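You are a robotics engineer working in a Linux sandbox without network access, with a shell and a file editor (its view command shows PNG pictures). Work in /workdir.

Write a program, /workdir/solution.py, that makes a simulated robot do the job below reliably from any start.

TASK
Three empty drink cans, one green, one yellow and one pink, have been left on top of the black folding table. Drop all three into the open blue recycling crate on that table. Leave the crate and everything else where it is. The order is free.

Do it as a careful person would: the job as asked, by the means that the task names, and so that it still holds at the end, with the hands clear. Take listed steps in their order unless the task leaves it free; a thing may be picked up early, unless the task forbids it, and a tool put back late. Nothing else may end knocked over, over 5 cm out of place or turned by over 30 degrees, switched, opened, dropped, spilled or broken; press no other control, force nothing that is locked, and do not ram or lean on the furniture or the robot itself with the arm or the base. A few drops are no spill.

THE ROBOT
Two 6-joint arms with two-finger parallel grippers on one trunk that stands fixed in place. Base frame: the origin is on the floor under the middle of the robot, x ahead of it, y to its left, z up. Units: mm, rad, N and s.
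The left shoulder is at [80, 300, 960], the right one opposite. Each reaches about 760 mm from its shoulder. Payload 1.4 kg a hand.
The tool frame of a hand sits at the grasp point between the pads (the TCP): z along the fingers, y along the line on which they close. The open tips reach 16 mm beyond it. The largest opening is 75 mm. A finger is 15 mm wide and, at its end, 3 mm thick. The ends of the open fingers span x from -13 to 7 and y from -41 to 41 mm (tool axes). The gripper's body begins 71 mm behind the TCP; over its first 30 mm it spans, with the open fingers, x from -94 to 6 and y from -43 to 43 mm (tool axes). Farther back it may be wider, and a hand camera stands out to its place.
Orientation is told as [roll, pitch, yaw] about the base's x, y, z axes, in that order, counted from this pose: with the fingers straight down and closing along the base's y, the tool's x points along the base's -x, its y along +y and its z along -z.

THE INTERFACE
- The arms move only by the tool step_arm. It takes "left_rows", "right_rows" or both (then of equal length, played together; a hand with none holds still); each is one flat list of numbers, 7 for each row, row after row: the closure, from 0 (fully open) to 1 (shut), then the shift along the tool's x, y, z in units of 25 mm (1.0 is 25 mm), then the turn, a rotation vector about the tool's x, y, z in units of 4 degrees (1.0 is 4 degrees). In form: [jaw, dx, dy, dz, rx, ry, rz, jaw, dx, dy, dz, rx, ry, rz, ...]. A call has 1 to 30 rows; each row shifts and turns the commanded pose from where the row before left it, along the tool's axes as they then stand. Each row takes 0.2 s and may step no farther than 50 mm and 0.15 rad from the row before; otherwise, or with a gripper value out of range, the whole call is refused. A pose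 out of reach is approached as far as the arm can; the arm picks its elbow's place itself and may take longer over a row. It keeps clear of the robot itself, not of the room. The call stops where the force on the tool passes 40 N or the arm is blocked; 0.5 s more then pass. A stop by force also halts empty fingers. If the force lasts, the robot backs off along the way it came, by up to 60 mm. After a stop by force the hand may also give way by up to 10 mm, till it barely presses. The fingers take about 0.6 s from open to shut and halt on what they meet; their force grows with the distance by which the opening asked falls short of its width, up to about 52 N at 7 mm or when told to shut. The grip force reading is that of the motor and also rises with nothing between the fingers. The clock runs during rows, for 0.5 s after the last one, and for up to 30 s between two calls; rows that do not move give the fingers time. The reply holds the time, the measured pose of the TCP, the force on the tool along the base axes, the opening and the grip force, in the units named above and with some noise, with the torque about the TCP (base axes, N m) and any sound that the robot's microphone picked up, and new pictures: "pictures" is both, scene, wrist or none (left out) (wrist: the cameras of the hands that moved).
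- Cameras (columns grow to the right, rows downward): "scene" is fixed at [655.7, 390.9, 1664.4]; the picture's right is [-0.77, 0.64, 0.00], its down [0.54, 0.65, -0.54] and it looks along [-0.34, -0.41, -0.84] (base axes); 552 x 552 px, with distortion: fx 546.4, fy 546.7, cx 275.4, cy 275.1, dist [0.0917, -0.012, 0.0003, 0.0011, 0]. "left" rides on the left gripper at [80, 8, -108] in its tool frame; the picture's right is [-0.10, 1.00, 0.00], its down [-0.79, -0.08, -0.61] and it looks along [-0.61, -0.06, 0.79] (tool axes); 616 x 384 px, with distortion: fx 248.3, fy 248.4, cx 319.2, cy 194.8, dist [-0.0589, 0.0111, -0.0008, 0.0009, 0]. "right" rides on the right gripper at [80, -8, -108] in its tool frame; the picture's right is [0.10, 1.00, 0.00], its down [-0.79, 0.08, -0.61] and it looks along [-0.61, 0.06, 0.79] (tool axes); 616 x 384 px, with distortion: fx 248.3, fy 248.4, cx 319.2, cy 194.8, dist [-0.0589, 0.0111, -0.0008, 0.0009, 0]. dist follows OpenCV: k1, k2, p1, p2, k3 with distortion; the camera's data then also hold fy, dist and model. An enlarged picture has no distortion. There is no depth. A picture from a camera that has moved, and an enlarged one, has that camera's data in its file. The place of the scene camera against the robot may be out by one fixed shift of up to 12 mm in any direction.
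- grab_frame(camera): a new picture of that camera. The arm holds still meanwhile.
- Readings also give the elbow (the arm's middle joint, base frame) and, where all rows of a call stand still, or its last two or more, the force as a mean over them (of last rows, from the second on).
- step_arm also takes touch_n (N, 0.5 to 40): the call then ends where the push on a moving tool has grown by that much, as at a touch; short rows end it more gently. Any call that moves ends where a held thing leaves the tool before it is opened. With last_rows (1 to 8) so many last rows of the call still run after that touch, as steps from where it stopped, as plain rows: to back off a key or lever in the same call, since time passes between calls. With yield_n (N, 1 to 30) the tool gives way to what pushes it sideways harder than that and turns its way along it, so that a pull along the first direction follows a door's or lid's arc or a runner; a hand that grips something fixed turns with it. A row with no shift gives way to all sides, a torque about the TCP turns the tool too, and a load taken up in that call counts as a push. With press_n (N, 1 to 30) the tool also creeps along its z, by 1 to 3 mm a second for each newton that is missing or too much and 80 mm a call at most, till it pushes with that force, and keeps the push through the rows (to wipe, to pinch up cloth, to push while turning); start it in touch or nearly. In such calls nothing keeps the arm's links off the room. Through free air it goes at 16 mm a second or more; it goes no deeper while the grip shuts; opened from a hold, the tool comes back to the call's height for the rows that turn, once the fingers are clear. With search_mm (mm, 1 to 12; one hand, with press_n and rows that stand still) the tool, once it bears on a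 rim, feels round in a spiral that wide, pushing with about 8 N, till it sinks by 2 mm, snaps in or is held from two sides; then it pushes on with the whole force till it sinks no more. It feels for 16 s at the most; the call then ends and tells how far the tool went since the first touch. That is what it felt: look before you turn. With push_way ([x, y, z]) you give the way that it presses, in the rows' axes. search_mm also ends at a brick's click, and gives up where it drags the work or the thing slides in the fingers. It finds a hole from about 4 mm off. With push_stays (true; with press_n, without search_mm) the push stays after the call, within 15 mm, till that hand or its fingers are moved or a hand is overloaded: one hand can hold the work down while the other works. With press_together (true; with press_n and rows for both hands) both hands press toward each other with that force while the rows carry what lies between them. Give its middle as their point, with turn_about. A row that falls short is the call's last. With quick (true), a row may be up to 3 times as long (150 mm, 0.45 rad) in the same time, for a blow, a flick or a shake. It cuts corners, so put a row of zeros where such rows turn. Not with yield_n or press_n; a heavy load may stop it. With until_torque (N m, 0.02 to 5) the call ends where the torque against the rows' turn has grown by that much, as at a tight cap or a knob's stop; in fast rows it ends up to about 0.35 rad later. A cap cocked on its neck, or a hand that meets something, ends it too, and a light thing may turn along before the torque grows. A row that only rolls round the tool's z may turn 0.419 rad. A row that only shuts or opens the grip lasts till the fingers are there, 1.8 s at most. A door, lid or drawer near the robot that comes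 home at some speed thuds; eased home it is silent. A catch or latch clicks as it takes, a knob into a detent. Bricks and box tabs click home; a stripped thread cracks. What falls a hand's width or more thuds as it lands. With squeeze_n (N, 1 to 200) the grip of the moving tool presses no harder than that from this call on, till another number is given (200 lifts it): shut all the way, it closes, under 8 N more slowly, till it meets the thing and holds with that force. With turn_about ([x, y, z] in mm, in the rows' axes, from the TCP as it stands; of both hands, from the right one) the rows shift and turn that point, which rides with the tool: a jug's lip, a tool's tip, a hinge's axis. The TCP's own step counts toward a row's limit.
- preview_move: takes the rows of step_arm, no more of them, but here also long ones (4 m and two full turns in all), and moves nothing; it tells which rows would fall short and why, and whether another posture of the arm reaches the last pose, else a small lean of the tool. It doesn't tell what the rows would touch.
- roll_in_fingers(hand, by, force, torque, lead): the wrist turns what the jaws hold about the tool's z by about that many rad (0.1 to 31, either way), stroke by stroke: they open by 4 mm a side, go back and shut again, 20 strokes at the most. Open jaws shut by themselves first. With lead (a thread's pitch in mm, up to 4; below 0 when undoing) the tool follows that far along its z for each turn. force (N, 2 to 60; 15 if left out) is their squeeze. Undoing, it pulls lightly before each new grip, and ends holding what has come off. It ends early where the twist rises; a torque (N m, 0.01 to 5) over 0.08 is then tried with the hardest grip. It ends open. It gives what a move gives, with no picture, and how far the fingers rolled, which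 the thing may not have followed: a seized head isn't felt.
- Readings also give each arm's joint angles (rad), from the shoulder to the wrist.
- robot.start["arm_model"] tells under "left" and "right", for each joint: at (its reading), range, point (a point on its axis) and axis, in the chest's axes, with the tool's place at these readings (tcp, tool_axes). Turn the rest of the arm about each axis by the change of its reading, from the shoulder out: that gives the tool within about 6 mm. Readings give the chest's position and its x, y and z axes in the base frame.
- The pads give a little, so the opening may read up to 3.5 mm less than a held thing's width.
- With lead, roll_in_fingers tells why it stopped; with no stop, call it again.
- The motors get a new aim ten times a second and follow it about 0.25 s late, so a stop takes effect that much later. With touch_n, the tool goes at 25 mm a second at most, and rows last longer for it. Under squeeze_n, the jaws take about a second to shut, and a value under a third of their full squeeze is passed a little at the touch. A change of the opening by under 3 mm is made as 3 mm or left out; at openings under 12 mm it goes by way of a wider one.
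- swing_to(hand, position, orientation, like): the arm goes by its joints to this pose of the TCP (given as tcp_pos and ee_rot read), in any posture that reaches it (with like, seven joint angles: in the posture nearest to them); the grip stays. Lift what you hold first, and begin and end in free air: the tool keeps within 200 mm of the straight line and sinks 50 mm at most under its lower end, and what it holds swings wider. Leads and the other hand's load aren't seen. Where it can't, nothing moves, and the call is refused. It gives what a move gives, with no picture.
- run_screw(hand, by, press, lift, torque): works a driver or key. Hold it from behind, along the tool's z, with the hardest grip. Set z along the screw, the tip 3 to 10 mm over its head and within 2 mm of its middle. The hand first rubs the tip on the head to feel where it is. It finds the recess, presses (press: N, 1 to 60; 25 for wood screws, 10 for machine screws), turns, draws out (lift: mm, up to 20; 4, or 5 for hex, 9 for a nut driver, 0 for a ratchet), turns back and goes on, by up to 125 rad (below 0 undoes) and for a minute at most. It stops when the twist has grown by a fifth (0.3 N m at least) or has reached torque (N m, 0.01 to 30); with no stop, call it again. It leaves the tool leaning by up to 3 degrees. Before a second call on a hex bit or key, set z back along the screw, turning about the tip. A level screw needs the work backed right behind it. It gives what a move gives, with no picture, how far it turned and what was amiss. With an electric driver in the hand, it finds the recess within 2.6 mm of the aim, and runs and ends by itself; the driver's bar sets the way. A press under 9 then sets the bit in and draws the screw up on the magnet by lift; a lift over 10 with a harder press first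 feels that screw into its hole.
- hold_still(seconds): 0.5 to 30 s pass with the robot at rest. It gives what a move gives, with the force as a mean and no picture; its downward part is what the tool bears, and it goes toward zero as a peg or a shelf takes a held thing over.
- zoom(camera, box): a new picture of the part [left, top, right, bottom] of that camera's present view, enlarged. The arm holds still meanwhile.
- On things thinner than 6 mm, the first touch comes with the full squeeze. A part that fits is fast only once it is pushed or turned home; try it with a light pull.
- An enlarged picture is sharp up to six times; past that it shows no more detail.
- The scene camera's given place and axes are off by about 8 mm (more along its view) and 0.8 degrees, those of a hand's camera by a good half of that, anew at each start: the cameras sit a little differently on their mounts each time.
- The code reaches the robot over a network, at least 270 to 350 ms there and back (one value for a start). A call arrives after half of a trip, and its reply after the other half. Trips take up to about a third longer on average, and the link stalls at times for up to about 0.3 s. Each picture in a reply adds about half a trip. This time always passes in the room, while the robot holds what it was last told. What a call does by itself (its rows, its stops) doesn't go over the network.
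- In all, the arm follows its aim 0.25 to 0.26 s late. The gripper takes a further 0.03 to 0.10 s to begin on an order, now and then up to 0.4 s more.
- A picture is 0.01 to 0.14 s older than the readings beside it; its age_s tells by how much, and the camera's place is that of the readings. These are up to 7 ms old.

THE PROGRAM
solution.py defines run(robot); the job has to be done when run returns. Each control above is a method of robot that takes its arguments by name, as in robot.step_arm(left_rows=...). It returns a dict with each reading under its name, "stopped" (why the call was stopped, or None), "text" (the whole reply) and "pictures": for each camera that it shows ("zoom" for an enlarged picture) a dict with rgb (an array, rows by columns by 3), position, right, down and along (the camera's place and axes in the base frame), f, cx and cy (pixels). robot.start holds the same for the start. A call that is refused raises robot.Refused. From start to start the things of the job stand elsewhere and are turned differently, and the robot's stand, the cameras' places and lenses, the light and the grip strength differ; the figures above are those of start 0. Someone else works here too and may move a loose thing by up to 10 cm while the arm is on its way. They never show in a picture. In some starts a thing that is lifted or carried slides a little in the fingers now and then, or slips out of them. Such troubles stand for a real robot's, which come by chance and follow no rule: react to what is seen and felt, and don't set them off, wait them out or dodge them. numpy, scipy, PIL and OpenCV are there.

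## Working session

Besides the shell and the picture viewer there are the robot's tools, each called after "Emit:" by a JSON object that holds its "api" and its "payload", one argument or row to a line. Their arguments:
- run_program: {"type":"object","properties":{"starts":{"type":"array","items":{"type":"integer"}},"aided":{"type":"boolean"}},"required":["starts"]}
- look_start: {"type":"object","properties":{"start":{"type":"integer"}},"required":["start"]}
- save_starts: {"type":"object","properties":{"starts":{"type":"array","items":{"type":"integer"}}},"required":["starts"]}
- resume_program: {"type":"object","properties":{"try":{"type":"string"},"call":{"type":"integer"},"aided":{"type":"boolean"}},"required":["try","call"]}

Start 0 reads:
t: 0.0
left_tcp_pos: [305.8, 300.0, 1030.8]
left_ee_rot: [0.005, 0.0, -0.009]
left_wrist_force: [-0.4, -0.1, 0.1]
left_torque: [-0.03, -0.03, 0.0]
left_opening: 74.9
left_gripper_force: 0.0
left_joint angles: [0.003, 0.082, 0.0, 1.538, 1.522, 1.576, -0.003]
left_elbow: [102.0, 299.9, 1223.0]
right_tcp_pos: [244.6, -484.7, 1029.8]
right_ee_rot: [-0.012, 0.0, -0.002]
right_wrist_force: [-0.2, 0.1, 0.6]
right_torque: [-0.01, -0.03, 0.02]
right_opening: 74.9
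right_gripper_force: 0.0
right_joint angles: [-0.674, 0.093, 0.0, 1.531, 1.511, 1.581, -0.672]
right_elbow: [95.0, -328.0, 1222.9]
chest position: [-0.0, -0.2, 959.9]
chest axes: [[1.0, -0.0002, 0.0], [0.0002, 1.0, 0.0], [0.0, 0.0, 1.0]]
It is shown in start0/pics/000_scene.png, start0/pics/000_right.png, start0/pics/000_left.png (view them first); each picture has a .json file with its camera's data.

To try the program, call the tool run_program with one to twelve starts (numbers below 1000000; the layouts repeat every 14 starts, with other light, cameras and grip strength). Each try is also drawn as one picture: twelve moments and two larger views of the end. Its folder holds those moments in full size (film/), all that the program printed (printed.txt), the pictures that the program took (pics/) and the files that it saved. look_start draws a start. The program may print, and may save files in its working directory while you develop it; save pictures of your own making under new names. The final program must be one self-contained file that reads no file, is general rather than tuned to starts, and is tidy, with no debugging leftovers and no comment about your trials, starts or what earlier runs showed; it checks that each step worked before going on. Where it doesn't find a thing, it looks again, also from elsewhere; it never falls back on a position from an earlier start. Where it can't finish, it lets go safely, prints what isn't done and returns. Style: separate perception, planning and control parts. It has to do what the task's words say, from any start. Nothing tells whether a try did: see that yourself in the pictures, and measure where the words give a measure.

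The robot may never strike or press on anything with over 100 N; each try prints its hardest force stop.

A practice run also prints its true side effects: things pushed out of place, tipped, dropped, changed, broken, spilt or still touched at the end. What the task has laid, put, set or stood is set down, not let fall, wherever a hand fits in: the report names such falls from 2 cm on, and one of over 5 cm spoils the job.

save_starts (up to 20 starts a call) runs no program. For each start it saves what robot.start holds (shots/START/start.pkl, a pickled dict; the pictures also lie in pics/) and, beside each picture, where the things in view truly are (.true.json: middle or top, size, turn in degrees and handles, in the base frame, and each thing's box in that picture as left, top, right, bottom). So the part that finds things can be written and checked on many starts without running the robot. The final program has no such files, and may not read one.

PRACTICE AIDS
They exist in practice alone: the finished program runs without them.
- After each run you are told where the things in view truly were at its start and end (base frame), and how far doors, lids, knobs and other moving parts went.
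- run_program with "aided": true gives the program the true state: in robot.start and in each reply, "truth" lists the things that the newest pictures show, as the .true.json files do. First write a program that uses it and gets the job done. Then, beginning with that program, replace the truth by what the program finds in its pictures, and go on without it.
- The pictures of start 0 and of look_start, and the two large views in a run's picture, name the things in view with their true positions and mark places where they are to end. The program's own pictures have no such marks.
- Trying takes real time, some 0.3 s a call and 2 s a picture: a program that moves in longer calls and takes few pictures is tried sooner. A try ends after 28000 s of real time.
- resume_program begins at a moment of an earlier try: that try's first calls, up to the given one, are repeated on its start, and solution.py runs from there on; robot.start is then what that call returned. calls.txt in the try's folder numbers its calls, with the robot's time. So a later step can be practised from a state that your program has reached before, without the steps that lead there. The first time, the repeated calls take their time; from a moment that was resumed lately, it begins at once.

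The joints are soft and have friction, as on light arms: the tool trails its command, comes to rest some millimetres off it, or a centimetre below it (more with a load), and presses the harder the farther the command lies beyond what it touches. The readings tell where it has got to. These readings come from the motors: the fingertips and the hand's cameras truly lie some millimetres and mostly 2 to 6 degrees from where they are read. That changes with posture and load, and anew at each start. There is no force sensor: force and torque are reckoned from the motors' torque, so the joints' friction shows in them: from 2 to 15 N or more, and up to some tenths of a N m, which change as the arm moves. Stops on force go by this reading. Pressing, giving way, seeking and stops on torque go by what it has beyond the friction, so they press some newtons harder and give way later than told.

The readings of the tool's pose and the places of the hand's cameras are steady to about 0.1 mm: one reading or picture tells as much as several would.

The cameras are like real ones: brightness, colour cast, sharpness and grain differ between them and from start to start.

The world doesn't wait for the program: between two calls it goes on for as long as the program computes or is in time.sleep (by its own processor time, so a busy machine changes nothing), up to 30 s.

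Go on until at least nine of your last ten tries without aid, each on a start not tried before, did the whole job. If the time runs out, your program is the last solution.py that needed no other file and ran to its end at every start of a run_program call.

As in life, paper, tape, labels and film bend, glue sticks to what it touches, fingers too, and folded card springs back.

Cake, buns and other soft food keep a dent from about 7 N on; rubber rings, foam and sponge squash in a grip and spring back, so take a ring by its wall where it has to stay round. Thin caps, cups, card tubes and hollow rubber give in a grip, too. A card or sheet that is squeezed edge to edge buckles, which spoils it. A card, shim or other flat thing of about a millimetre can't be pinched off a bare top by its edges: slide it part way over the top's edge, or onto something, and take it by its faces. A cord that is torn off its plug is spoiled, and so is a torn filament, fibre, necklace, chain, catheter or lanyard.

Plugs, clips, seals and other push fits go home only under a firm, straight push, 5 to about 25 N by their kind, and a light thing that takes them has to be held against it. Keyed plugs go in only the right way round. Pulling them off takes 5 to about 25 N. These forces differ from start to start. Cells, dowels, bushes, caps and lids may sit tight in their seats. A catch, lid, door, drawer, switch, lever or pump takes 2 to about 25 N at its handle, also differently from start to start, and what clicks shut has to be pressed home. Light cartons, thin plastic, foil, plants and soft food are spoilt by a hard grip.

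```bash
cd /workdir; ls -laR . | head -50; cat start0/pics/*.json; nproc; free -g; python3 -V
```

```text
.:
total 16
drwxr-xr-x  4 agent agent 4096 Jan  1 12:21 .
drwxr-xr-x 22 root  root  4096 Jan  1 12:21 ..
drwxr-xr-x  2 agent agent 4096 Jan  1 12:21 pics
drwxr-xr-x  3 agent agent 4096 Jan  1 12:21 start0

./pics:
total 8
drwxr-xr-x 2 agent agent 4096 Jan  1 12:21 .
drwxr-xr-x 4 agent agent 4096 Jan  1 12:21 ..

./start0:
total 12
drwxr-xr-x 3 agent agent 4096 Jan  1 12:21 .
drwxr-xr-x 4 agent agent 4096 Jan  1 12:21 ..
drwxr-xr-x 2 agent agent 4096 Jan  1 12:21 pics

./start0/pics:
total 1076
drwxr-xr-x 2 agent agent   4096 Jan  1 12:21 .
drwxr-xr-x 3 agent agent   4096 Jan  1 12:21 ..
-rw-r--r-- 1 agent agent    274 Jan  1  1970 000_left.json
-rw-r--r-- 1 agent agent 369220 Jan  1  1970 000_left.png
-rw-r--r-- 1 agent agent    274 Jan  1  1970 000_right.json
-rw-r--r-- 1 agent agent 328014 Jan  1  1970 000_right.png
-rw-r--r-- 1 agent agent    273 Jan  1  1970 000_scene.json
-rw-r--r-- 1 agent agent 373827 Jan  1  1970 000_scene.png
{"position": [226.1, 308.1, 1138.7], "right": [0.1068, 0.9943, 0.0058], "down": [0.7856, -0.088, 0.6125], "along": [0.6095, -0.0609, -0.7904], "f": 248.3, "cx": 319.2, "cy": 194.8, "fy": 248.4, "dist": [-0.0589, 0.0111, -0.0008, 0.0009, 0], "model": "radial", "age_s": 0.05}{"position": [164.7, -489.9, 1138.1], "right": [-0.0941, 0.9955, -0.0128], "down": [0.7869, 0.0822, 0.6117], "along": [0.61, 0.0475, -0.791], "f": 248.3, "cx": 319.2, "cy": 194.8, "fy": 248.4, "dist": [-0.0589, 0.0111, -0.0008, 0.0009, 0], "model": "radial", "age_s": 0.035}{"position": [655.7, 390.9, 1664.4], "right": [-0.7691, 0.6391, 0.0], "down": [0.5398, 0.6496, -0.5354], "along": [-0.3422, -0.4118, -0.8446], "f": 546.4, "cx": 275.4, "cy": 275.1, "fy": 546.7, "dist":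 [0.0917, -0.012, 0.0003, 0.0011, 0], "model": "radial", "age_s": 0.068}2
               total        used        free      shared  buff/cache   available
Mem:               3           0           3           0           0           3
Swap:              0           0           0
Python 3.13.15
```

View /workdir/start0/pics/000_scene.png

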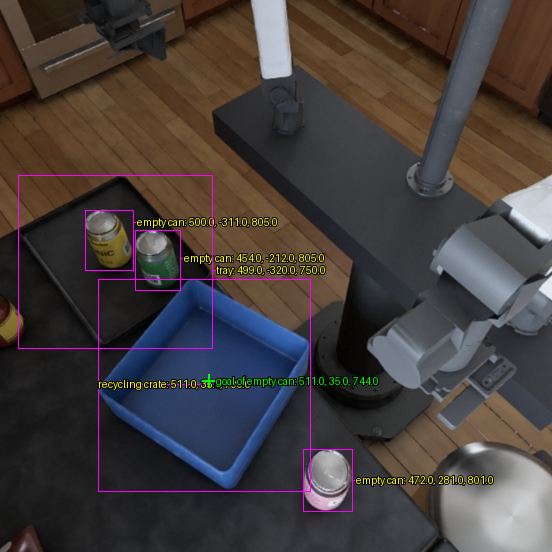

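View /workdir/start0/pics/000_right.png

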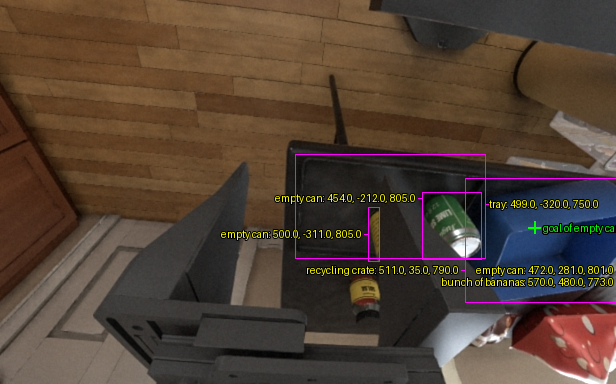

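View /workdir/start0/pics/000_left.png

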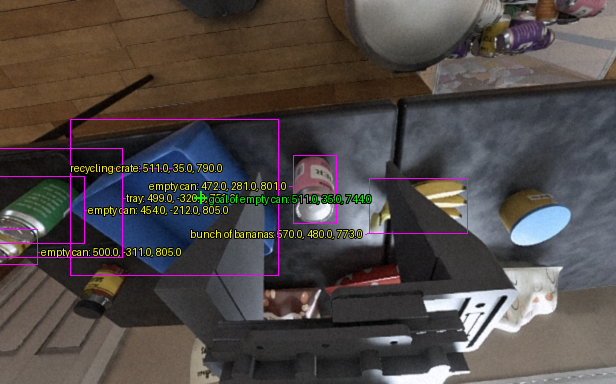

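Emit:
{"api": "save_starts", "payload": {
  "starts": [0,1,2,3,4,5,6,7,8,9,10,11,12,13,14,15,16,17,18,19]
}}

```text
shots/0: start.pkl, pics/000_scene.true.json, pics/000_right.true.json, pics/000_left.true.json
shots/1: start.pkl, pics/000_scene.true.json, pics/000_right.true.json, pics/000_left.true.json
shots/2: start.pkl, pics/000_scene.true.json, pics/000_right.true.json, pics/000_left.true.json
shots/3: start.pkl, pics/000_scene.true.json, pics/000_right.true.json, pics/000_left.true.json
shots/4: start.pkl, pics/000_scene.true.json, pics/000_right.true.json, pics/000_left.true.json
shots/5: start.pkl, pics/000_scene.true.json, pics/000_right.true.json, pics/000_left.true.json
shots/6: start.pkl, pics/000_scene.true.json, pics/000_right.true.json, pics/000_left.true.json
shots/7: start.pkl, pics/000_scene.true.json, pics/000_right.true.json, pics/000_left.true.json
shots/8: start.pkl, pics/000_scene.true.json, pics/000_right.true.json, pics/000_left.true.json
shots/9: start.pkl, pics/000_scene.true.json, pics/000_right.true.json, pics/000_left.true.json
shots/10: start.pkl, pics/000_scene.true.json, pics/000_right.true.json, pics/000_left.true.json
shots/11: start.pkl, pics/000_scene.true.json, pics/000_right.true.json, pics/000_left.true.json
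shots/12: start.pkl, pics/000_scene.true.json, pics/000_right.true.json, pics/000_left.true.json
shots/13: start.pkl, pics/000_scene.true.json, pics/000_right.true.json, pics/000_left.true.json
shots/14: start.pkl, pics/000_scene.true.json, pics/000_right.true.json, pics/000_left.true.json
shots/15: start.pkl, pics/000_scene.true.json, pics/000_right.true.json, pics/000_left.true.json
shots/16: start.pkl, pics/000_scene.true.json, pics/000_right.true.json, pics/000_left.true.json
shots/17: start.pkl, pics/000_scene.true.json, pics/000_right.true.json, pics/000_left.true.json
shots/18: start.pkl, pics/000_scene.true.json, pics/000_right.true.json, pics/000_left.true.json
shots/19: start.pkl, pics/000_scene.true.json, pics/000_right.true.json, pics/000_left.true.json
```

```bash
cd /workdir; ls shots/0 shots/0/pics; cat shots/0/pics/000_scene.true.json; echo; python3 -c "
import pickle,numpy as np,pprint
s=pickle.load(open('shots/0/start.pkl','rb'))
for k,v in s.items():
    if k=='pictures':
        for c,p in v.items():
            print(c,{a:(b if a!='rgb' else b.shape) for a,b in p.items()})
    else: print(k, repr(v))
"; pip list 2>/dev/null
```

```text
shots/0:
pics
start.pkl

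shots/0/pics:
000_left.json
000_left.png
000_left.true.json
000_right.json
000_right.png
000_right.true.json
000_scene.json
000_scene.png
000_scene.true.json
{"time_s": 0.0, "things": [{"name": "empty can", "centre": [454.0, -212.0, 805.0], "size": [66.0, 66.0, 122.0], "yaw": -13.0, "tilt": 0, "foot_top_z": [744.0, 866.0], "box": [135, 230, 180, 290]}, {"name": "recycling crate", "top": [511.0, 35.0, 744.0], "size": [230.0, 230.0], "yaw": -71.0}, {"name": "empty can", "centre": [500.0, -311.0, 805.0], "size": [66.0, 66.0, 122.0], "yaw": 115.0, "tilt": 0, "foot_top_z": [744.0, 866.0], "box": [85, 210, 133, 270]}, {"name": "empty can", "centre": [472.0, 281.0, 801.0], "size": [66.0, 66.0, 122.0], "yaw": -153.0, "tilt": 0, "foot_top_z": [740.0, 862.0], "box": [303, 449, 352, 511]}, {"name": "tray", "centre": [499.0, -320.0, 750.0], "size": [340.0, 250.0, 20.0], "yaw": -90.0, "tilt": 0, "foot_top_z": [740.0, 760.0], "box": [18, 175, 212, 348]}, {"name": "bunch of bananas", "centre": [570.0, 480.0, 773.0], "size": [180.0, 123.0, 66.0], "yaw": -90.0, "tilt": 0, "foot_top_z": [740.0, 806.0]}, {"name": "recycling crate", "centre": [511.0, 35.0, 790.0], "size": [250.0, 250.0, 100.0], "yaw": -71.0, "tilt": 0, "foot_top_z": [740.0, 840.0], "box": [98, 279, 310, 491]}]}
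stopped None
text 't: 0.0\nleft_tcp_pos: [305.8, 300.0, 1030.8]\nleft_ee_rot: [0.005, 0.0, -0.009]\nleft_wrist_force: [-0.4, -0.1, 0.1]\nleft_torque: [-0.03, -0.03, 0.0]\nleft_opening: 74.9\nleft_gripper_force: 0.0\nleft_joint angles: [0.003, 0.082, 0.0, 1.538, 1.522, 1.576, -0.003]\nleft_elbow: [102.0, 299.9, 1223.0]\nright_tcp_pos: [244.6, -484.7, 1029.8]\nright_ee_rot: [-0.012, 0.0, -0.002]\nright_wrist_force: [-0.2, 0.1, 0.6]\nright_torque: [-0.01, -0.03, 0.02]\nright_opening: 74.9\nright_gripper_force: 0.0\nright_joint angles: [-0.674, 0.093, 0.0, 1.531, 1.511, 1.581, -0.672]\nright_elbow: [95.0, -328.0, 1222.9]\nchest position: [-0.0, -0.2, 959.9]\nchest axes: [[1.0, -0.0002, 0.0], [0.0002, 1.0, 0.0], [0.0, 0.0, 1.0]]'
t 0.0
left_tcp_pos [305.8, 300.0, 1030.8]
left_ee_rot [0.005, 0.0, -0.009]
left_wrist_force [-0.4, -0.1, 0.1]
left_torque [-0.03, -0.03, 0.0]
left_opening 74.9
left_gripper_force 0.0
left_joint angles [0.003, 0.082, 0.0, 1.538, 1.522, 1.576, -0.003]
left_elbow [102.0, 299.9, 1223.0]
right_tcp_pos [244.6, -484.7, 1029.8]
right_ee_rot [-0.012, 0.0, -0.002]
right_wrist_force [-0.2, 0.1, 0.6]
right_torque [-0.01, -0.03, 0.02]
right_opening 74.9
right_gripper_force 0.0
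right_joint angles [-0.674, 0.093, 0.0, 1.531, 1.511, 1.581, -0.672]
right_elbow [95.0, -328.0, 1222.9]
chest position [-0.0, -0.2, 959.9]
chest axes [[1.0, -0.0002, 0.0], [0.0002, 1.0, 0.0], [0.0, 0.0, 1.0]]
scene {'position': array([ 655.7,  390.9, 1664.4]), 'right': array([-0.7691,  0.6391,  0.    ]), 'down': array([ 0.5398,  0.6496, -0.5354]), 'along': array([-0.3422, -0.4118, -0.8446]), 'f': 546.4, 'cx': 275.4, 'cy': 275.1, 'fy': 546.7, 'dist': array([ 0.0917, -0.012 ,  0.0003,  0.0011,  0.    ]), 'model': 'radial', 'age_s': 0.068, 'rgb': (552, 552, 3)}
right {'position': array([ 164.7, -489.9, 1138.1]), 'right': array([-0.0941,  0.9955, -0.0128]), 'down': array([0.7869, 0.0822, 0.6117]), 'along': array([ 0.61  ,  0.0475, -0.791 ]), 'f': 248.3, 'cx': 319.2, 'cy': 194.8, 'fy': 248.4, 'dist': array([-0.0589,  0.0111, -0.0008,  0.0009,  0.    ]), 'model': 'radial', 'age_s': 0.035, 'rgb': (384, 616, 3)}
left {'position': array([ 226.1,  308.1, 1138.7]), 'right': array([0.1068, 0.9943, 0.0058]), 'down': array([ 0.7856, -0.088 ,  0.6125]), 'along': array([ 0.6095, -0.0609, -0.7904]), 'f': 248.3, 'cx': 319.2, 'cy': 194.8, 'fy': 248.4, 'dist': array([-0.0589,  0.0111, -0.0008,  0.0009,  0.    ]), 'model': 'radial', 'age_s': 0.05, 'rgb': (384, 616, 3)}
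arm_model {'left': {'at': [0.00419, 0.08255, 0.0, 1.53676, 1.52175, 1.5769, -0.00384], 'range': [[-2.58309, 3.01942], [-1.53589, 2.05949], [0.0, 0.0], [0.03491, 3.05433], [-1.53589, 1.53589], [0.03491, 3.10669], [-2.05949, 2.05949]], 'point': [[60.0, 300.0, -40.9], [80.0, 299.9, 0.0], [80.0, 299.9, 0.0], [101.8, 299.8, 263.1], [349.4, 298.7, 311.1], [388.9, 298.6, 237.1], [349.4, 299.0, 201.8]], 'axis': [[0.0, 0.0, -1.0], [0.0043, 1.0, 0.0], [0.0, 0.0, 0.0], [0.0043, 1.0, 0.0], [0.0043, 1.0, 0.0], [1.0, -0.0043, 0.0004], [-0.0004, -0.0061, 1.0]], 'slides': [False, False, False, False, False, False, False], 'tcp': [305.5, 300.1, 70.8], 'tool_axes': [[-1.0, 0.0082, -0.0004], [0.0082, 0.9999, 0.0061], [0.0004, 0.0061, -1.0]]}, 'right': {'at': [-0.67335, 0.09198, 0.0, 1.53065, 1.51146, 1.58057, -0.67108], 'range': [[-2.58309, 3.01942], [-1.53589, 2.05949], [0.0, 0.0], [0.03491, 3.05433], [-1.53589, 1.53589], [0.03491, 3.10669], [-2.05949, 2.05949]], 'point': [[60.0, -300.0, -40.9], [75.7, -312.5, 0.0], [75.7, -312.5, 0.0], [94.6, -327.6, 262.9], [288.3, -482.1, 310.1], [319.6, -507.1, 236.4], [288.8, -482.9, 200.8]], 'axis': [[0.0, 0.0, 1.0], [0.6236, 0.7818, 0.0], [0.0, 0.0, 0.0], [0.6236, 0.7818, 0.0], [0.6236, 0.7818, 0.0], [-0.7818, 0.6235, -0.0076], [-0.0001, -0.0123, -0.9999]], 'slides': [False, False, False, False, False, False, False], 'tcp': [244.7, -484.4, 69.8], 'tool_axes': [[-1.0, 0.0022, 0.0001], [0.0022, 0.9999, -0.0123], [-0.0001, -0.0123, -0.9999]]}}
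```

```bash
cd /workdir; mkdir -p tmp; python3 -c "
import pickle,numpy as np
from PIL import Image, ImageDraw
for g in range(4):
    W=Image.new('RGB',(552*3,552*2))
    for j in range(6):
        i=g*6+j
        if i>=20: break
        s=pickle.load(open(f'shots/{i}/start.pkl','rb'))
        im=Image.fromarray(s['pictures']['scene']['rgb'])
        ImageDraw.Draw(im).text((5,5),str(i),fill=(255,255,0))
        W.paste(im,(552*(j%3),552*(j//3)))
    W.save(f'tmp/m{g}.png')
"
```

```text
(no output)
```

View /workdir/tmp/m0.png

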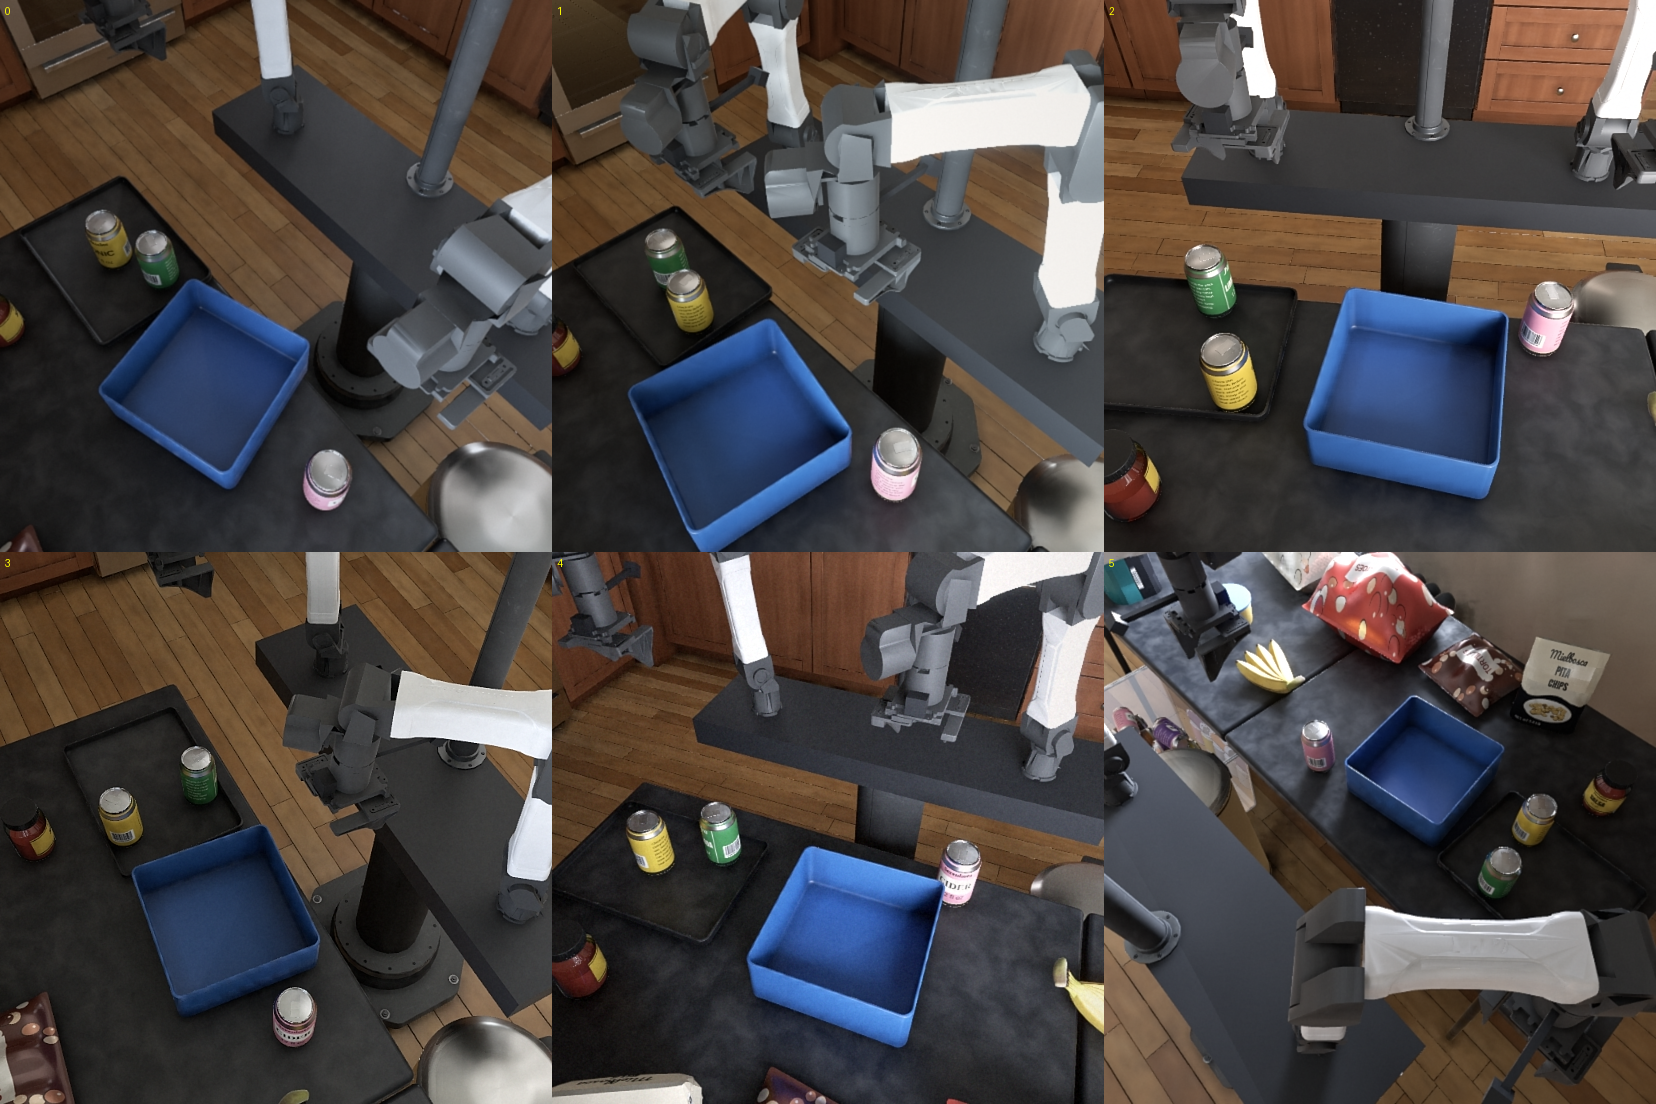

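View /workdir/tmp/m1.png

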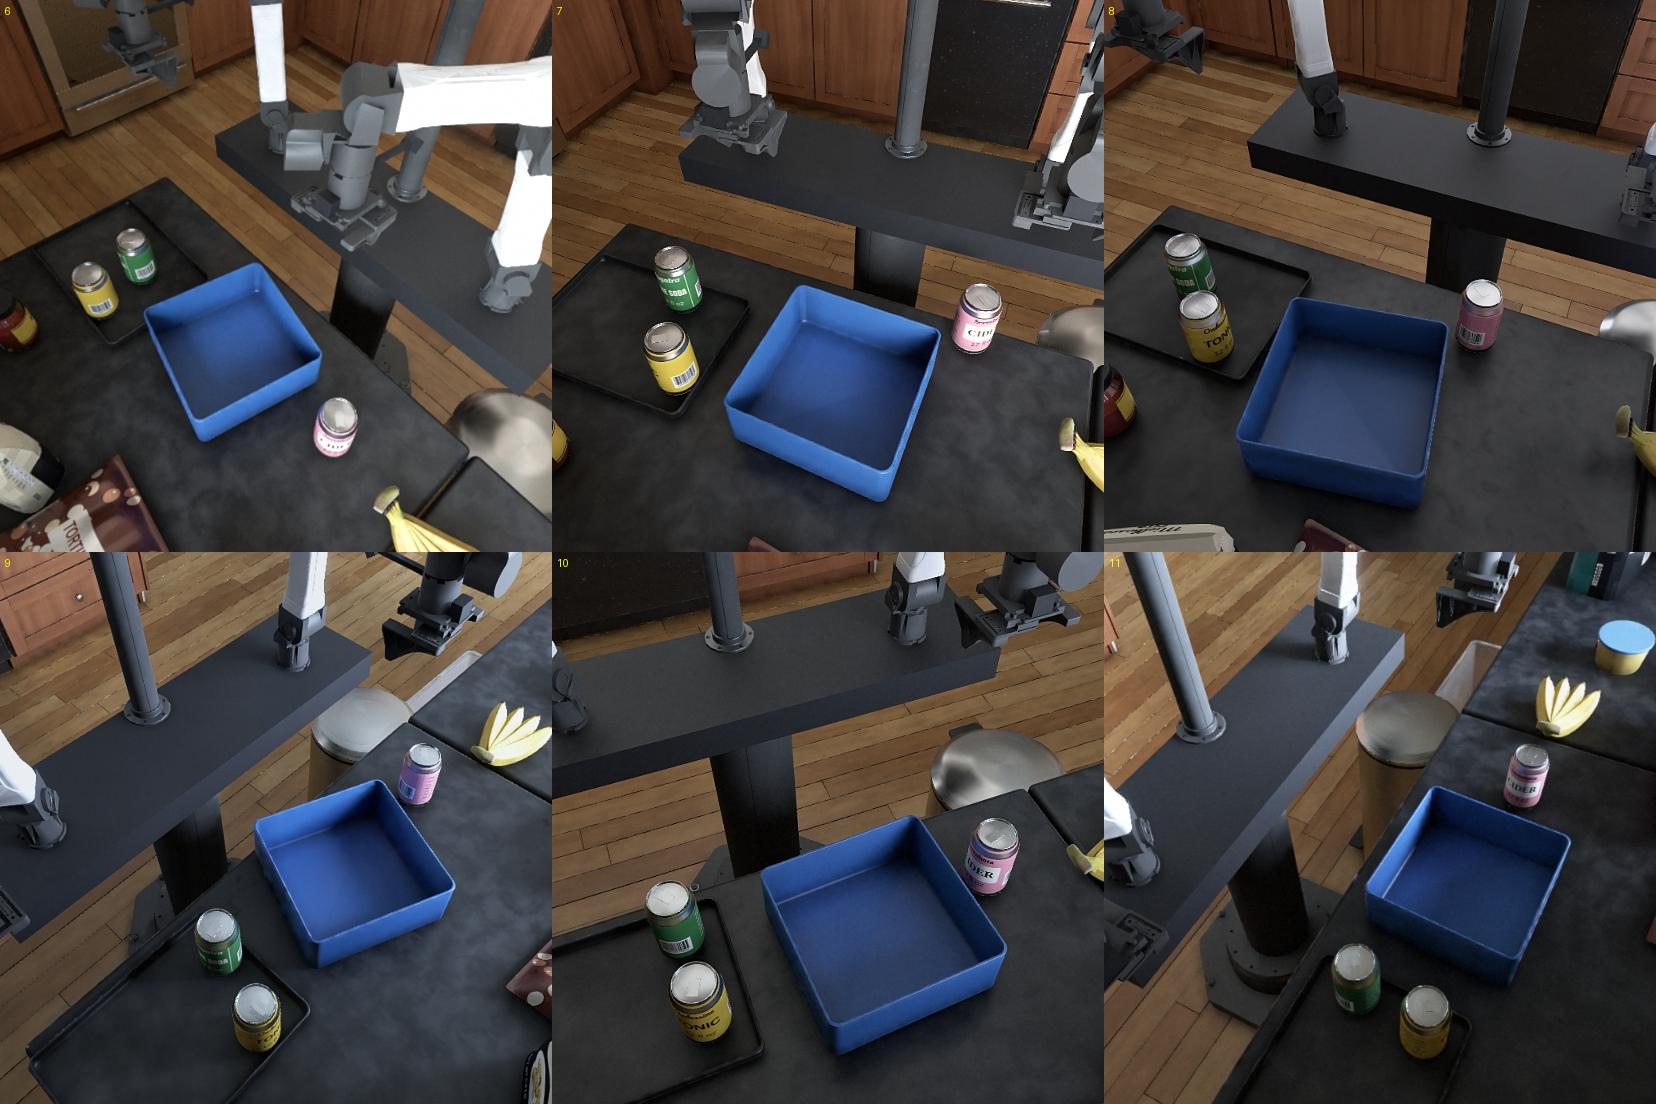

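View /workdir/tmp/m2.png

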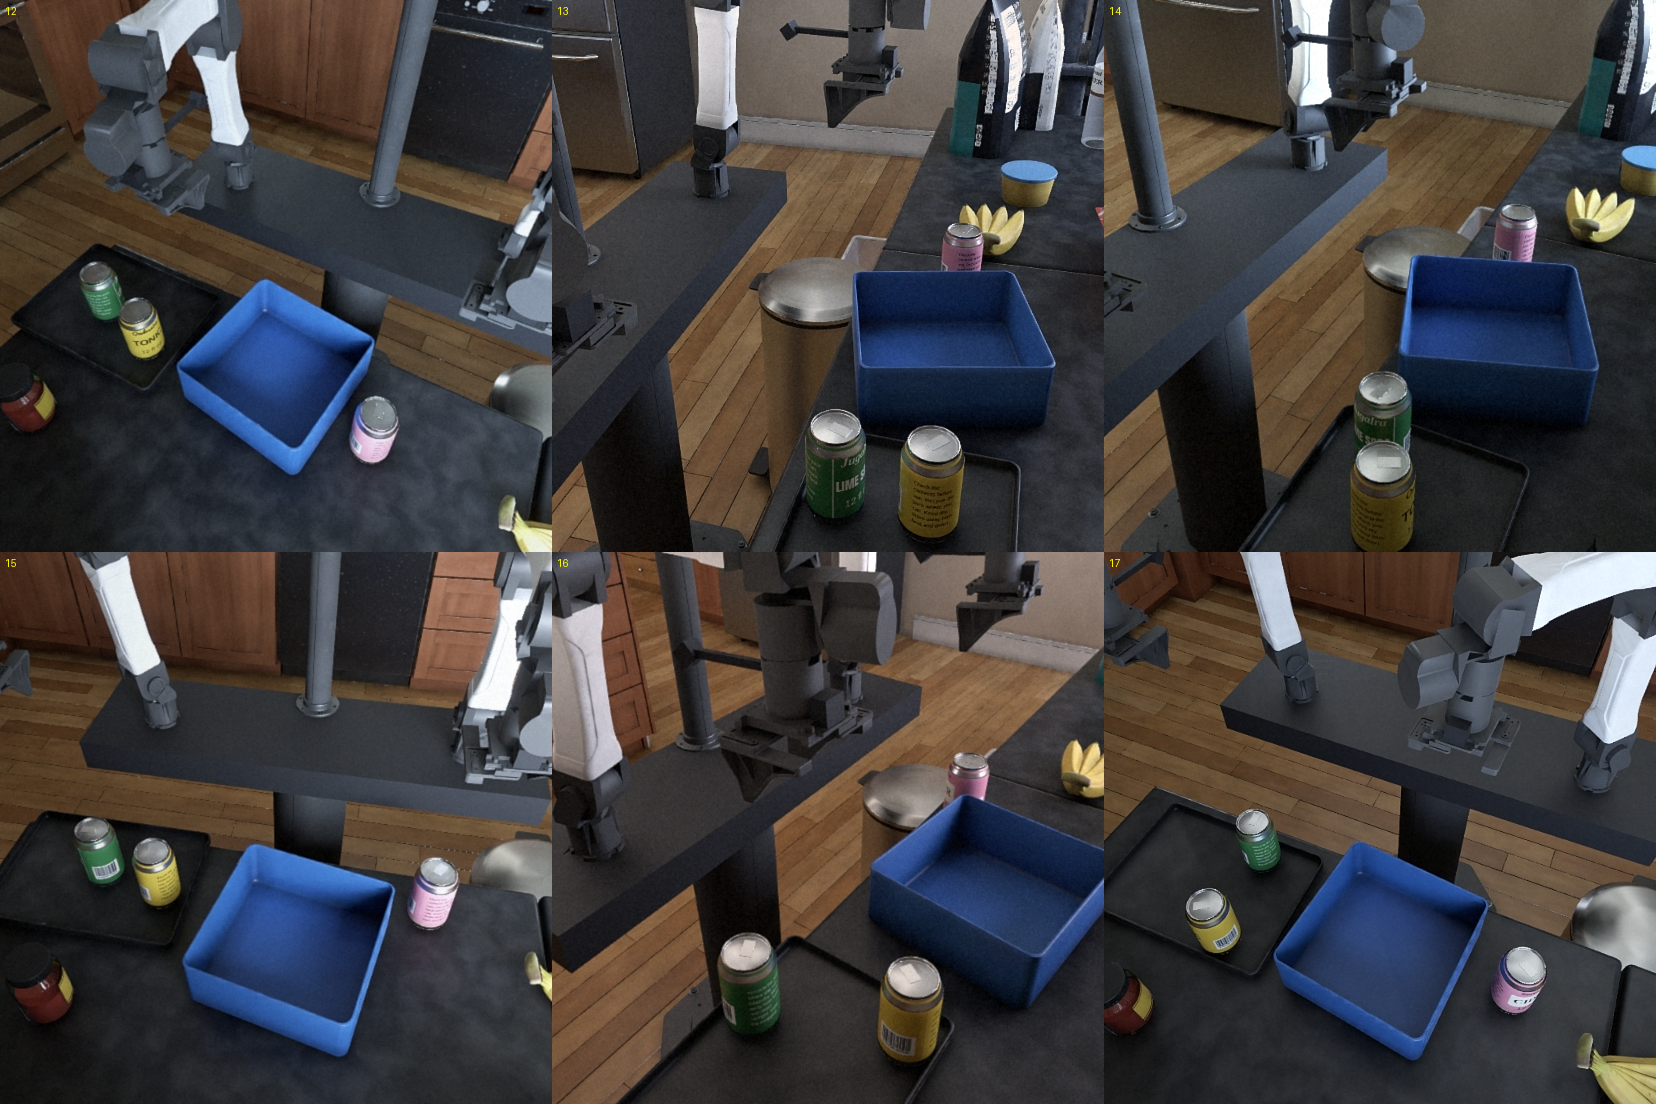

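```bash
cd /workdir; python3 -c "
import pickle,json,numpy as np
for i in range(20):
    s=pickle.load(open(f'shots/{i}/start.pkl','rb'))
    p=s['pictures']['scene']
    print('==',i,'cam',p['position'],p['along'],p['f'],p['rgb'].shape,'chest',s['chest position'],s['left_tcp_pos'],s['right_tcp_pos'])
    seen=set()
    for c in ['scene','left','right']:
      for t in json.load(open(f'shots/{i}/pics/000_{c}.true.json'))['things']:
        if 'centre' not in t: continue
        k=(t['name'],tuple(t['centre']))
        if k in seen: continue
        seen.add(k)
        if i<14: print('   ',c,t['name'],t['centre'],t['size'],t['yaw'],t['tilt'],t['foot_top_z'],'box' in t)
"
```

```text
== 0 cam [ 655.7  390.9 1664.4] [-0.3422 -0.4118 -0.8446] 546.4 (552, 552, 3) chest [-0.0, -0.2, 959.9] [305.8, 300.0, 1030.8] [244.6, -484.7, 1029.8]
    scene empty can [454.0, -212.0, 805.0] [66.0, 66.0, 122.0] -13.0 0 [744.0, 866.0] True
    scene empty can [500.0, -311.0, 805.0] [66.0, 66.0, 122.0] 115.0 0 [744.0, 866.0] True
    scene empty can [472.0, 281.0, 801.0] [66.0, 66.0, 122.0] -153.0 0 [740.0, 862.0] True
    scene tray [499.0, -320.0, 750.0] [340.0, 250.0, 20.0] -90.0 0 [740.0, 760.0] True
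    scene bunch of bananas [570.0, 480.0, 773.0] [180.0, 123.0, 66.0] -90.0 0 [740.0, 806.0] False
    scene recycling crate [511.0, 35.0, 790.0] [250.0, 250.0, 100.0] -71.0 0 [740.0, 840.0] True
== 1 cam [ 646.6  433.7 1591.7] [-0.4498 -0.4706 -0.7591] 570.4 (552, 552, 3) chest [-0.1, 0.1, 959.9] [256.0, 97.0, 1030.5] [279.3, -183.5, 1031.1]
    scene empty can [382.0, -311.0, 805.0] [66.0, 66.0, 122.0] 4.0 0 [744.0, 866.0] True
    scene empty can [409.0, -199.0, 805.0] [66.0, 66.0, 122.0] -79.0 0 [744.0, 866.0] True
    scene empty can [362.0, 249.0, 801.0] [66.0, 66.0, 122.0] -120.0 0 [740.0, 862.0] True
    scene tray [385.0, -320.0, 750.0] [340.0, 250.0, 20.0] -90.0 0 [740.0, 760.0] True
    scene recycling crate [483.0, 44.0, 790.0] [250.0, 250.0, 100.0] 169.0 0 [740.0, 840.0] True
    scene jar [625.0, -300.0, 800.0] [72.0, 72.0, 120.0] -90.0 0 [740.0, 860.0] True
== 2 cam [9.7100e+02 1.2000e+00 1.5177e+03] [-0.6743 -0.0629 -0.7358] 587.2 (552, 552, 3) chest [-0.1, -0.1, 960.1] [305.5, 298.2, 1031.0] [304.0, -249.2, 1031.0]
    scene empty can [359.0, -332.0, 805.0] [66.0, 66.0, 122.0] -154.0 0 [744.0, 866.0] True
    scene empty can [527.0, -255.0, 805.0] [66.0, 66.0, 122.0] -121.0 0 [744.0, 866.0] True
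    scene empty can [377.0, 206.0, 801.0] [66.0, 66.0, 122.0] -76.0 0 [740.0, 862.0] True
    scene tray [441.0, -370.0, 750.0] [340.0, 250.0, 20.0] -90.0 0 [740.0, 760.0] True
    scene bunch of bananas [520.0, 430.0, 773.0] [180.0, 123.0, 66.0] -90.0 0 [740.0, 806.0] True
    scene recycling crate [510.0, 6.0, 790.0] [250.0, 250.0, 100.0] 174.0 0 [740.0, 840.0] True
== 3 cam [ 659.   583.3 1923.1] [-0.2456 -0.4718 -0.8468] 723.0 (552, 552, 3) chest [-0.0, -0.0, 959.9] [250.4, 112.9, 1031.0] [256.9, -466.6, 1028.5]
    scene empty can [399.0, -209.0, 805.0] [66.0, 66.0, 122.0] -82.0 0 [744.0, 866.0] True
    scene empty can [564.0, -190.0, 805.0] [66.0, 66.0, 122.0] 35.0 0 [744.0, 866.0] True
    scene empty can [460.0, 281.0, 801.0] [66.0, 66.0, 122.0] 148.0 0 [740.0, 862.0] True
    scene recycling crate [480.0, 71.0, 790.0] [250.0, 250.0, 100.0] 84.0 0 [740.0, 840.0] True
    scene tray [480.0, -270.0, 750.0] [340.0, 250.0, 20.0] -90.0 0 [740.0, 760.0] True
== 4 cam [ 979.1  203.9 1518.5] [-0.6537 -0.262  -0.71  ] 523.4 (552, 552, 3) chest [-0.0, 0.1, 960.0] [255.5, 91.6, 1030.5] [234.5, -491.7, 1030.4]
    scene empty can [413.0, -225.0, 805.0] [66.0, 66.0, 122.0] 41.0 0 [744.0, 866.0] True
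    scene empty can [481.0, -332.0, 805.0] [66.0, 66.0, 122.0] -56.0 0 [744.0, 866.0] True
    scene empty can [337.0, 209.0, 801.0] [66.0, 66.0, 122.0] 93.0 0 [740.0, 862.0] True
    scene recycling crate [523.0, 77.0, 790.0] [250.0, 250.0, 100.0] -178.0 0 [740.0, 840.0] True
    scene tray [481.0, -320.0, 750.0] [340.0, 250.0, 20.0] -90.0 0 [740.0, 760.0] True
== 5 cam [  55.4 -440.5 1688. ] [ 0.3275  0.3554 -0.8755] 499.1 (552, 552, 3) chest [0.0, -0.1, 959.9] [305.4, 298.1, 1031.1] [221.6, -508.7, 1029.7]
    scene empty can [490.0, -320.0, 805.0] [66.0, 66.0, 122.0] 133.0 0 [744.0, 866.0] True
    scene empty can [631.0, -293.0, 805.0] [66.0, 66.0, 122.0] 131.0 0 [744.0, 866.0] True
    scene empty can [437.0, 156.0, 801.0] [66.0, 66.0, 122.0] -176.0 0 [740.0, 862.0] True
    scene bunch of bananas [520.0, 430.0, 773.0] [180.0, 123.0, 66.0] -90.0 0 [740.0, 806.0] True
== 6 cam [ 729.1  402.5 1617. ] [-0.4013 -0.4524 -0.7964] 481.1 (552, 552, 3) chest [0.1, -0.1, 959.8] [256.1, 91.3, 1030.5] [242.8, -484.7, 1028.8]
    scene empty can [501.0, -269.0, 805.0] [66.0, 66.0, 122.0] 54.0 0 [744.0, 866.0] True
    scene empty can [609.0, -247.0, 805.0] [66.0, 66.0, 122.0] 38.0 0 [744.0, 866.0] True
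    scene empty can [449.0, 262.0, 801.0] [66.0, 66.0, 122.0] 138.0 0 [740.0, 862.0] True
    scene recycling crate [478.0, 21.0, 790.0] [250.0, 250.0, 100.0] 168.0 0 [740.0, 840.0] True
    scene tray [523.0, -320.0, 750.0] [340.0, 250.0, 20.0] -90.0 0 [740.0, 760.0] True
== 7 cam [ 909.6  218.5 1503.5] [-0.6283 -0.2536 -0.7355] 528.4 (552, 552, 3) chest [0.1, 0.0, 960.1] [306.1, 302.4, 1030.7] [286.8, -169.0, 1031.6]
    scene empty can [428.0, -271.0, 805.0] [66.0, 66.0, 122.0] 93.0 0 [744.0, 866.0] True
    scene empty can [573.0, -187.0, 805.0] [66.0, 66.0, 122.0] 34.0 0 [744.0, 866.0] True
    scene empty can [315.0, 235.0, 801.0] [66.0, 66.0, 122.0] 133.0 0 [740.0, 862.0] True
    scene bunch of bananas [470.0, 480.0, 773.0] [180.0, 123.0, 66.0] -90.0 0 [740.0, 806.0] True
    scene tray [512.0, -320.0, 750.0] [340.0, 250.0, 20.0] -90.0 0 [740.0, 760.0] True
    scene recycling crate [507.0, 64.0, 790.0] [250.0, 250.0, 100.0] -2.0 0 [740.0, 840.0] True
== 8 cam [1000.3  180.3 1563.4] [-0.6298 -0.2645 -0.7304] 600.8 (552, 552, 3) chest [-0.0, 0.0, 959.9] [306.4, 302.7, 1031.1] [208.2, -509.8, 1031.9]
    scene empty can [462.0, -371.0, 805.0] [66.0, 66.0, 122.0] 81.0 0 [744.0, 866.0] True
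    scene empty can [558.0, -276.0, 805.0] [66.0, 66.0, 122.0] 171.0 0 [744.0, 866.0] True
    scene empty can [367.0, 107.0, 801.0] [66.0, 66.0, 122.0] -40.0 0 [740.0, 862.0] True
    scene bunch of bananas [470.0, 430.0, 773.0] [180.0, 123.0, 66.0] -90.0 0 [740.0, 806.0] True
    scene tray [473.0, -370.0, 750.0] [340.0, 250.0, 20.0] -90.0 0 [740.0, 760.0] True
== 9 cam [ 731.2 -443.1 1651.9] [-0.4093  0.4253 -0.8073] 593.0 (552, 552, 3) chest [0.1, 0.1, 960.0] [305.9, 299.7, 1029.7] [241.0, -481.7, 1028.4]
    scene empty can [392.0, -226.0, 805.0] [66.0, 66.0, 122.0] 17.0 0 [744.0, 866.0] True
    scene empty can [515.0, -267.0, 805.0] [66.0, 66.0, 122.0] 94.0 0 [744.0, 866.0] True
    scene empty can [413.0, 266.0, 801.0] [66.0, 66.0, 122.0] -138.0 0 [740.0, 862.0] True
    scene bunch of bananas [470.0, 480.0, 773.0] [180.0, 123.0, 66.0] -90.0 0 [740.0, 806.0] True
    scene tray [430.0, -357.0, 750.0] [340.0, 250.0, 20.0] -90.0 0 [740.0, 760.0] True
    scene recycling crate [444.0, 22.0, 790.0] [250.0, 250.0, 100.0] 157.0 0 [740.0, 840.0] True
== 10 cam [ 991.5 -204.5 1631.5] [-0.5715  0.2147 -0.792 ] 694.3 (552, 552, 3) chest [0.1, -0.2, 960.1] [305.8, 300.0, 1029.9] [243.4, -478.9, 1028.8]
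    scene empty can [458.0, -229.0, 805.0] [66.0, 66.0, 122.0] -52.0 0 [744.0, 866.0] True
    scene empty can [586.0, -226.0, 805.0] [66.0, 66.0, 122.0] 67.0 0 [744.0, 866.0] True
    scene empty can [520.0, 224.0, 801.0] [66.0, 66.0, 122.0] 16.0 0 [740.0, 862.0] True
    scene bunch of bananas [570.0, 430.0, 773.0] [180.0, 123.0, 66.0] -90.0 0 [740.0, 806.0] True
    scene tray [530.0, -335.0, 750.0] [340.0, 250.0, 20.0] -90.0 0 [740.0, 760.0] True
== 11 cam [ 643.3 -605.8 1634.9] [-0.2821  0.5431 -0.7909] 614.8 (552, 552, 3) chest [0.1, 0.0, 959.9] [307.0, 300.1, 1030.6] [220.7, -501.8, 1032.9]
    scene empty can [435.0, -291.0, 805.0] [66.0, 66.0, 122.0] -144.0 0 [744.0, 866.0] True
    scene empty can [547.0, -303.0, 805.0] [66.0, 66.0, 122.0] 113.0 0 [744.0, 866.0] True
    scene empty can [523.0, 197.0, 801.0] [66.0, 66.0, 122.0] -1.0 0 [740.0, 862.0] True
    scene bunch of bananas [520.0, 430.0, 773.0] [180.0, 123.0, 66.0] -90.0 0 [740.0, 806.0] True
    scene tray [480.0, -421.0, 750.0] [340.0, 250.0, 20.0] -90.0 0 [740.0, 760.0] True
== 12 cam [ 830.8  225.  1564.9] [-0.5782 -0.3238 -0.7489] 494.5 (552, 552, 3) chest [0.2, 0.0, 960.0] [306.4, 297.9, 1029.6] [324.4, -235.5, 1030.3]
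    scene empty can [439.0, -383.0, 805.0] [66.0, 66.0, 122.0] -112.0 0 [744.0, 866.0] True
    scene empty can [473.0, -260.0, 805.0] [66.0, 66.0, 122.0] 156.0 0 [744.0, 866.0] True
    scene empty can [448.0, 185.0, 801.0] [66.0, 66.0, 122.0] -83.0 0 [740.0, 862.0] True
    scene tray [430.0, -367.0, 750.0] [340.0, 250.0, 20.0] -90.0 0 [740.0, 760.0] True
    scene bunch of bananas [470.0, 480.0, 773.0] [180.0, 123.0, 66.0] -90.0 0 [740.0, 806.0] True
    scene recycling crate [416.0, -6.0, 790.0] [250.0, 250.0, 100.0] 173.0 0 [740.0, 840.0] True
    scene jar [670.0, -347.0, 800.0] [72.0, 72.0, 120.0] -90.0 0 [740.0, 860.0] True
== 13 cam [ 601.5 -843.8 1387.6] [-0.2299  0.8342 -0.5013] 723.0 (552, 552, 3) chest [0.1, -0.1, 960.0] [305.9, 300.1, 1031.4] [239.9, -488.9, 1029.9]
    scene empty can [452.0, -275.0, 805.0] [66.0, 66.0, 122.0] 70.0 0 [744.0, 866.0] True
    scene empty can [558.0, -273.0, 805.0] [66.0, 66.0, 122.0] 140.0 0 [744.0, 866.0] True
    scene empty can [535.0, 252.0, 801.0] [66.0, 66.0, 122.0] 161.0 0 [740.0, 862.0] True
    scene bunch of bananas [570.0, 430.0, 773.0] [180.0, 123.0, 66.0] -90.0 0 [740.0, 806.0] True
    scene tray [530.0, -331.0, 750.0] [340.0, 250.0, 20.0] -90.0 0 [740.0, 760.0] True
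    scene recycling crate [533.0, 19.0, 790.0] [250.0, 250.0, 100.0] -164.0 0 [740.0, 840.0] True
== 14 cam [ 706.4 -777.2 1410.6] [-0.3568  0.7558 -0.549 ] 709.1 (552, 552, 3) chest [-0.2, 0.1, 960.1] [255.3, 98.8, 1030.7] [244.7, -484.3, 1032.3]
== 15 cam [ 974.6  118.1 1561.2] [-0.6663 -0.141  -0.7322] 585.0 (552, 552, 3) chest [0.1, -0.1, 959.9] [306.5, 298.2, 1031.8] [240.3, -488.7, 1030.5]
== 16 cam [ 701.3 -662.9 1373.2] [-0.4719  0.664  -0.58  ] 612.9 (552, 552, 3) chest [-0.1, 0.0, 960.2] [309.2, 299.9, 1031.2] [320.5, -229.9, 1030.0]
== 17 cam [ 838.7  227.2 1607. ] [-0.5588 -0.2521 -0.7901] 545.3 (552, 552, 3) chest [0.0, -0.1, 960.2] [250.0, 108.9, 1031.4] [257.3, -466.9, 1029.3]
== 18 cam [1020.7 -304.  1397.7] [-0.7526  0.2704 -0.6004] 610.5 (552, 552, 3) chest [0.2, 0.0, 960.0] [305.7, 300.1, 1032.1] [283.7, -174.7, 1031.7]
== 19 cam [1085.9 -103.  1582.6] [-0.662   0.0566 -0.7474] 611.3 (552, 552, 3) chest [-0.0, -0.1, 960.0] [305.3, 300.0, 1030.4] [220.2, -503.6, 1029.7]
```

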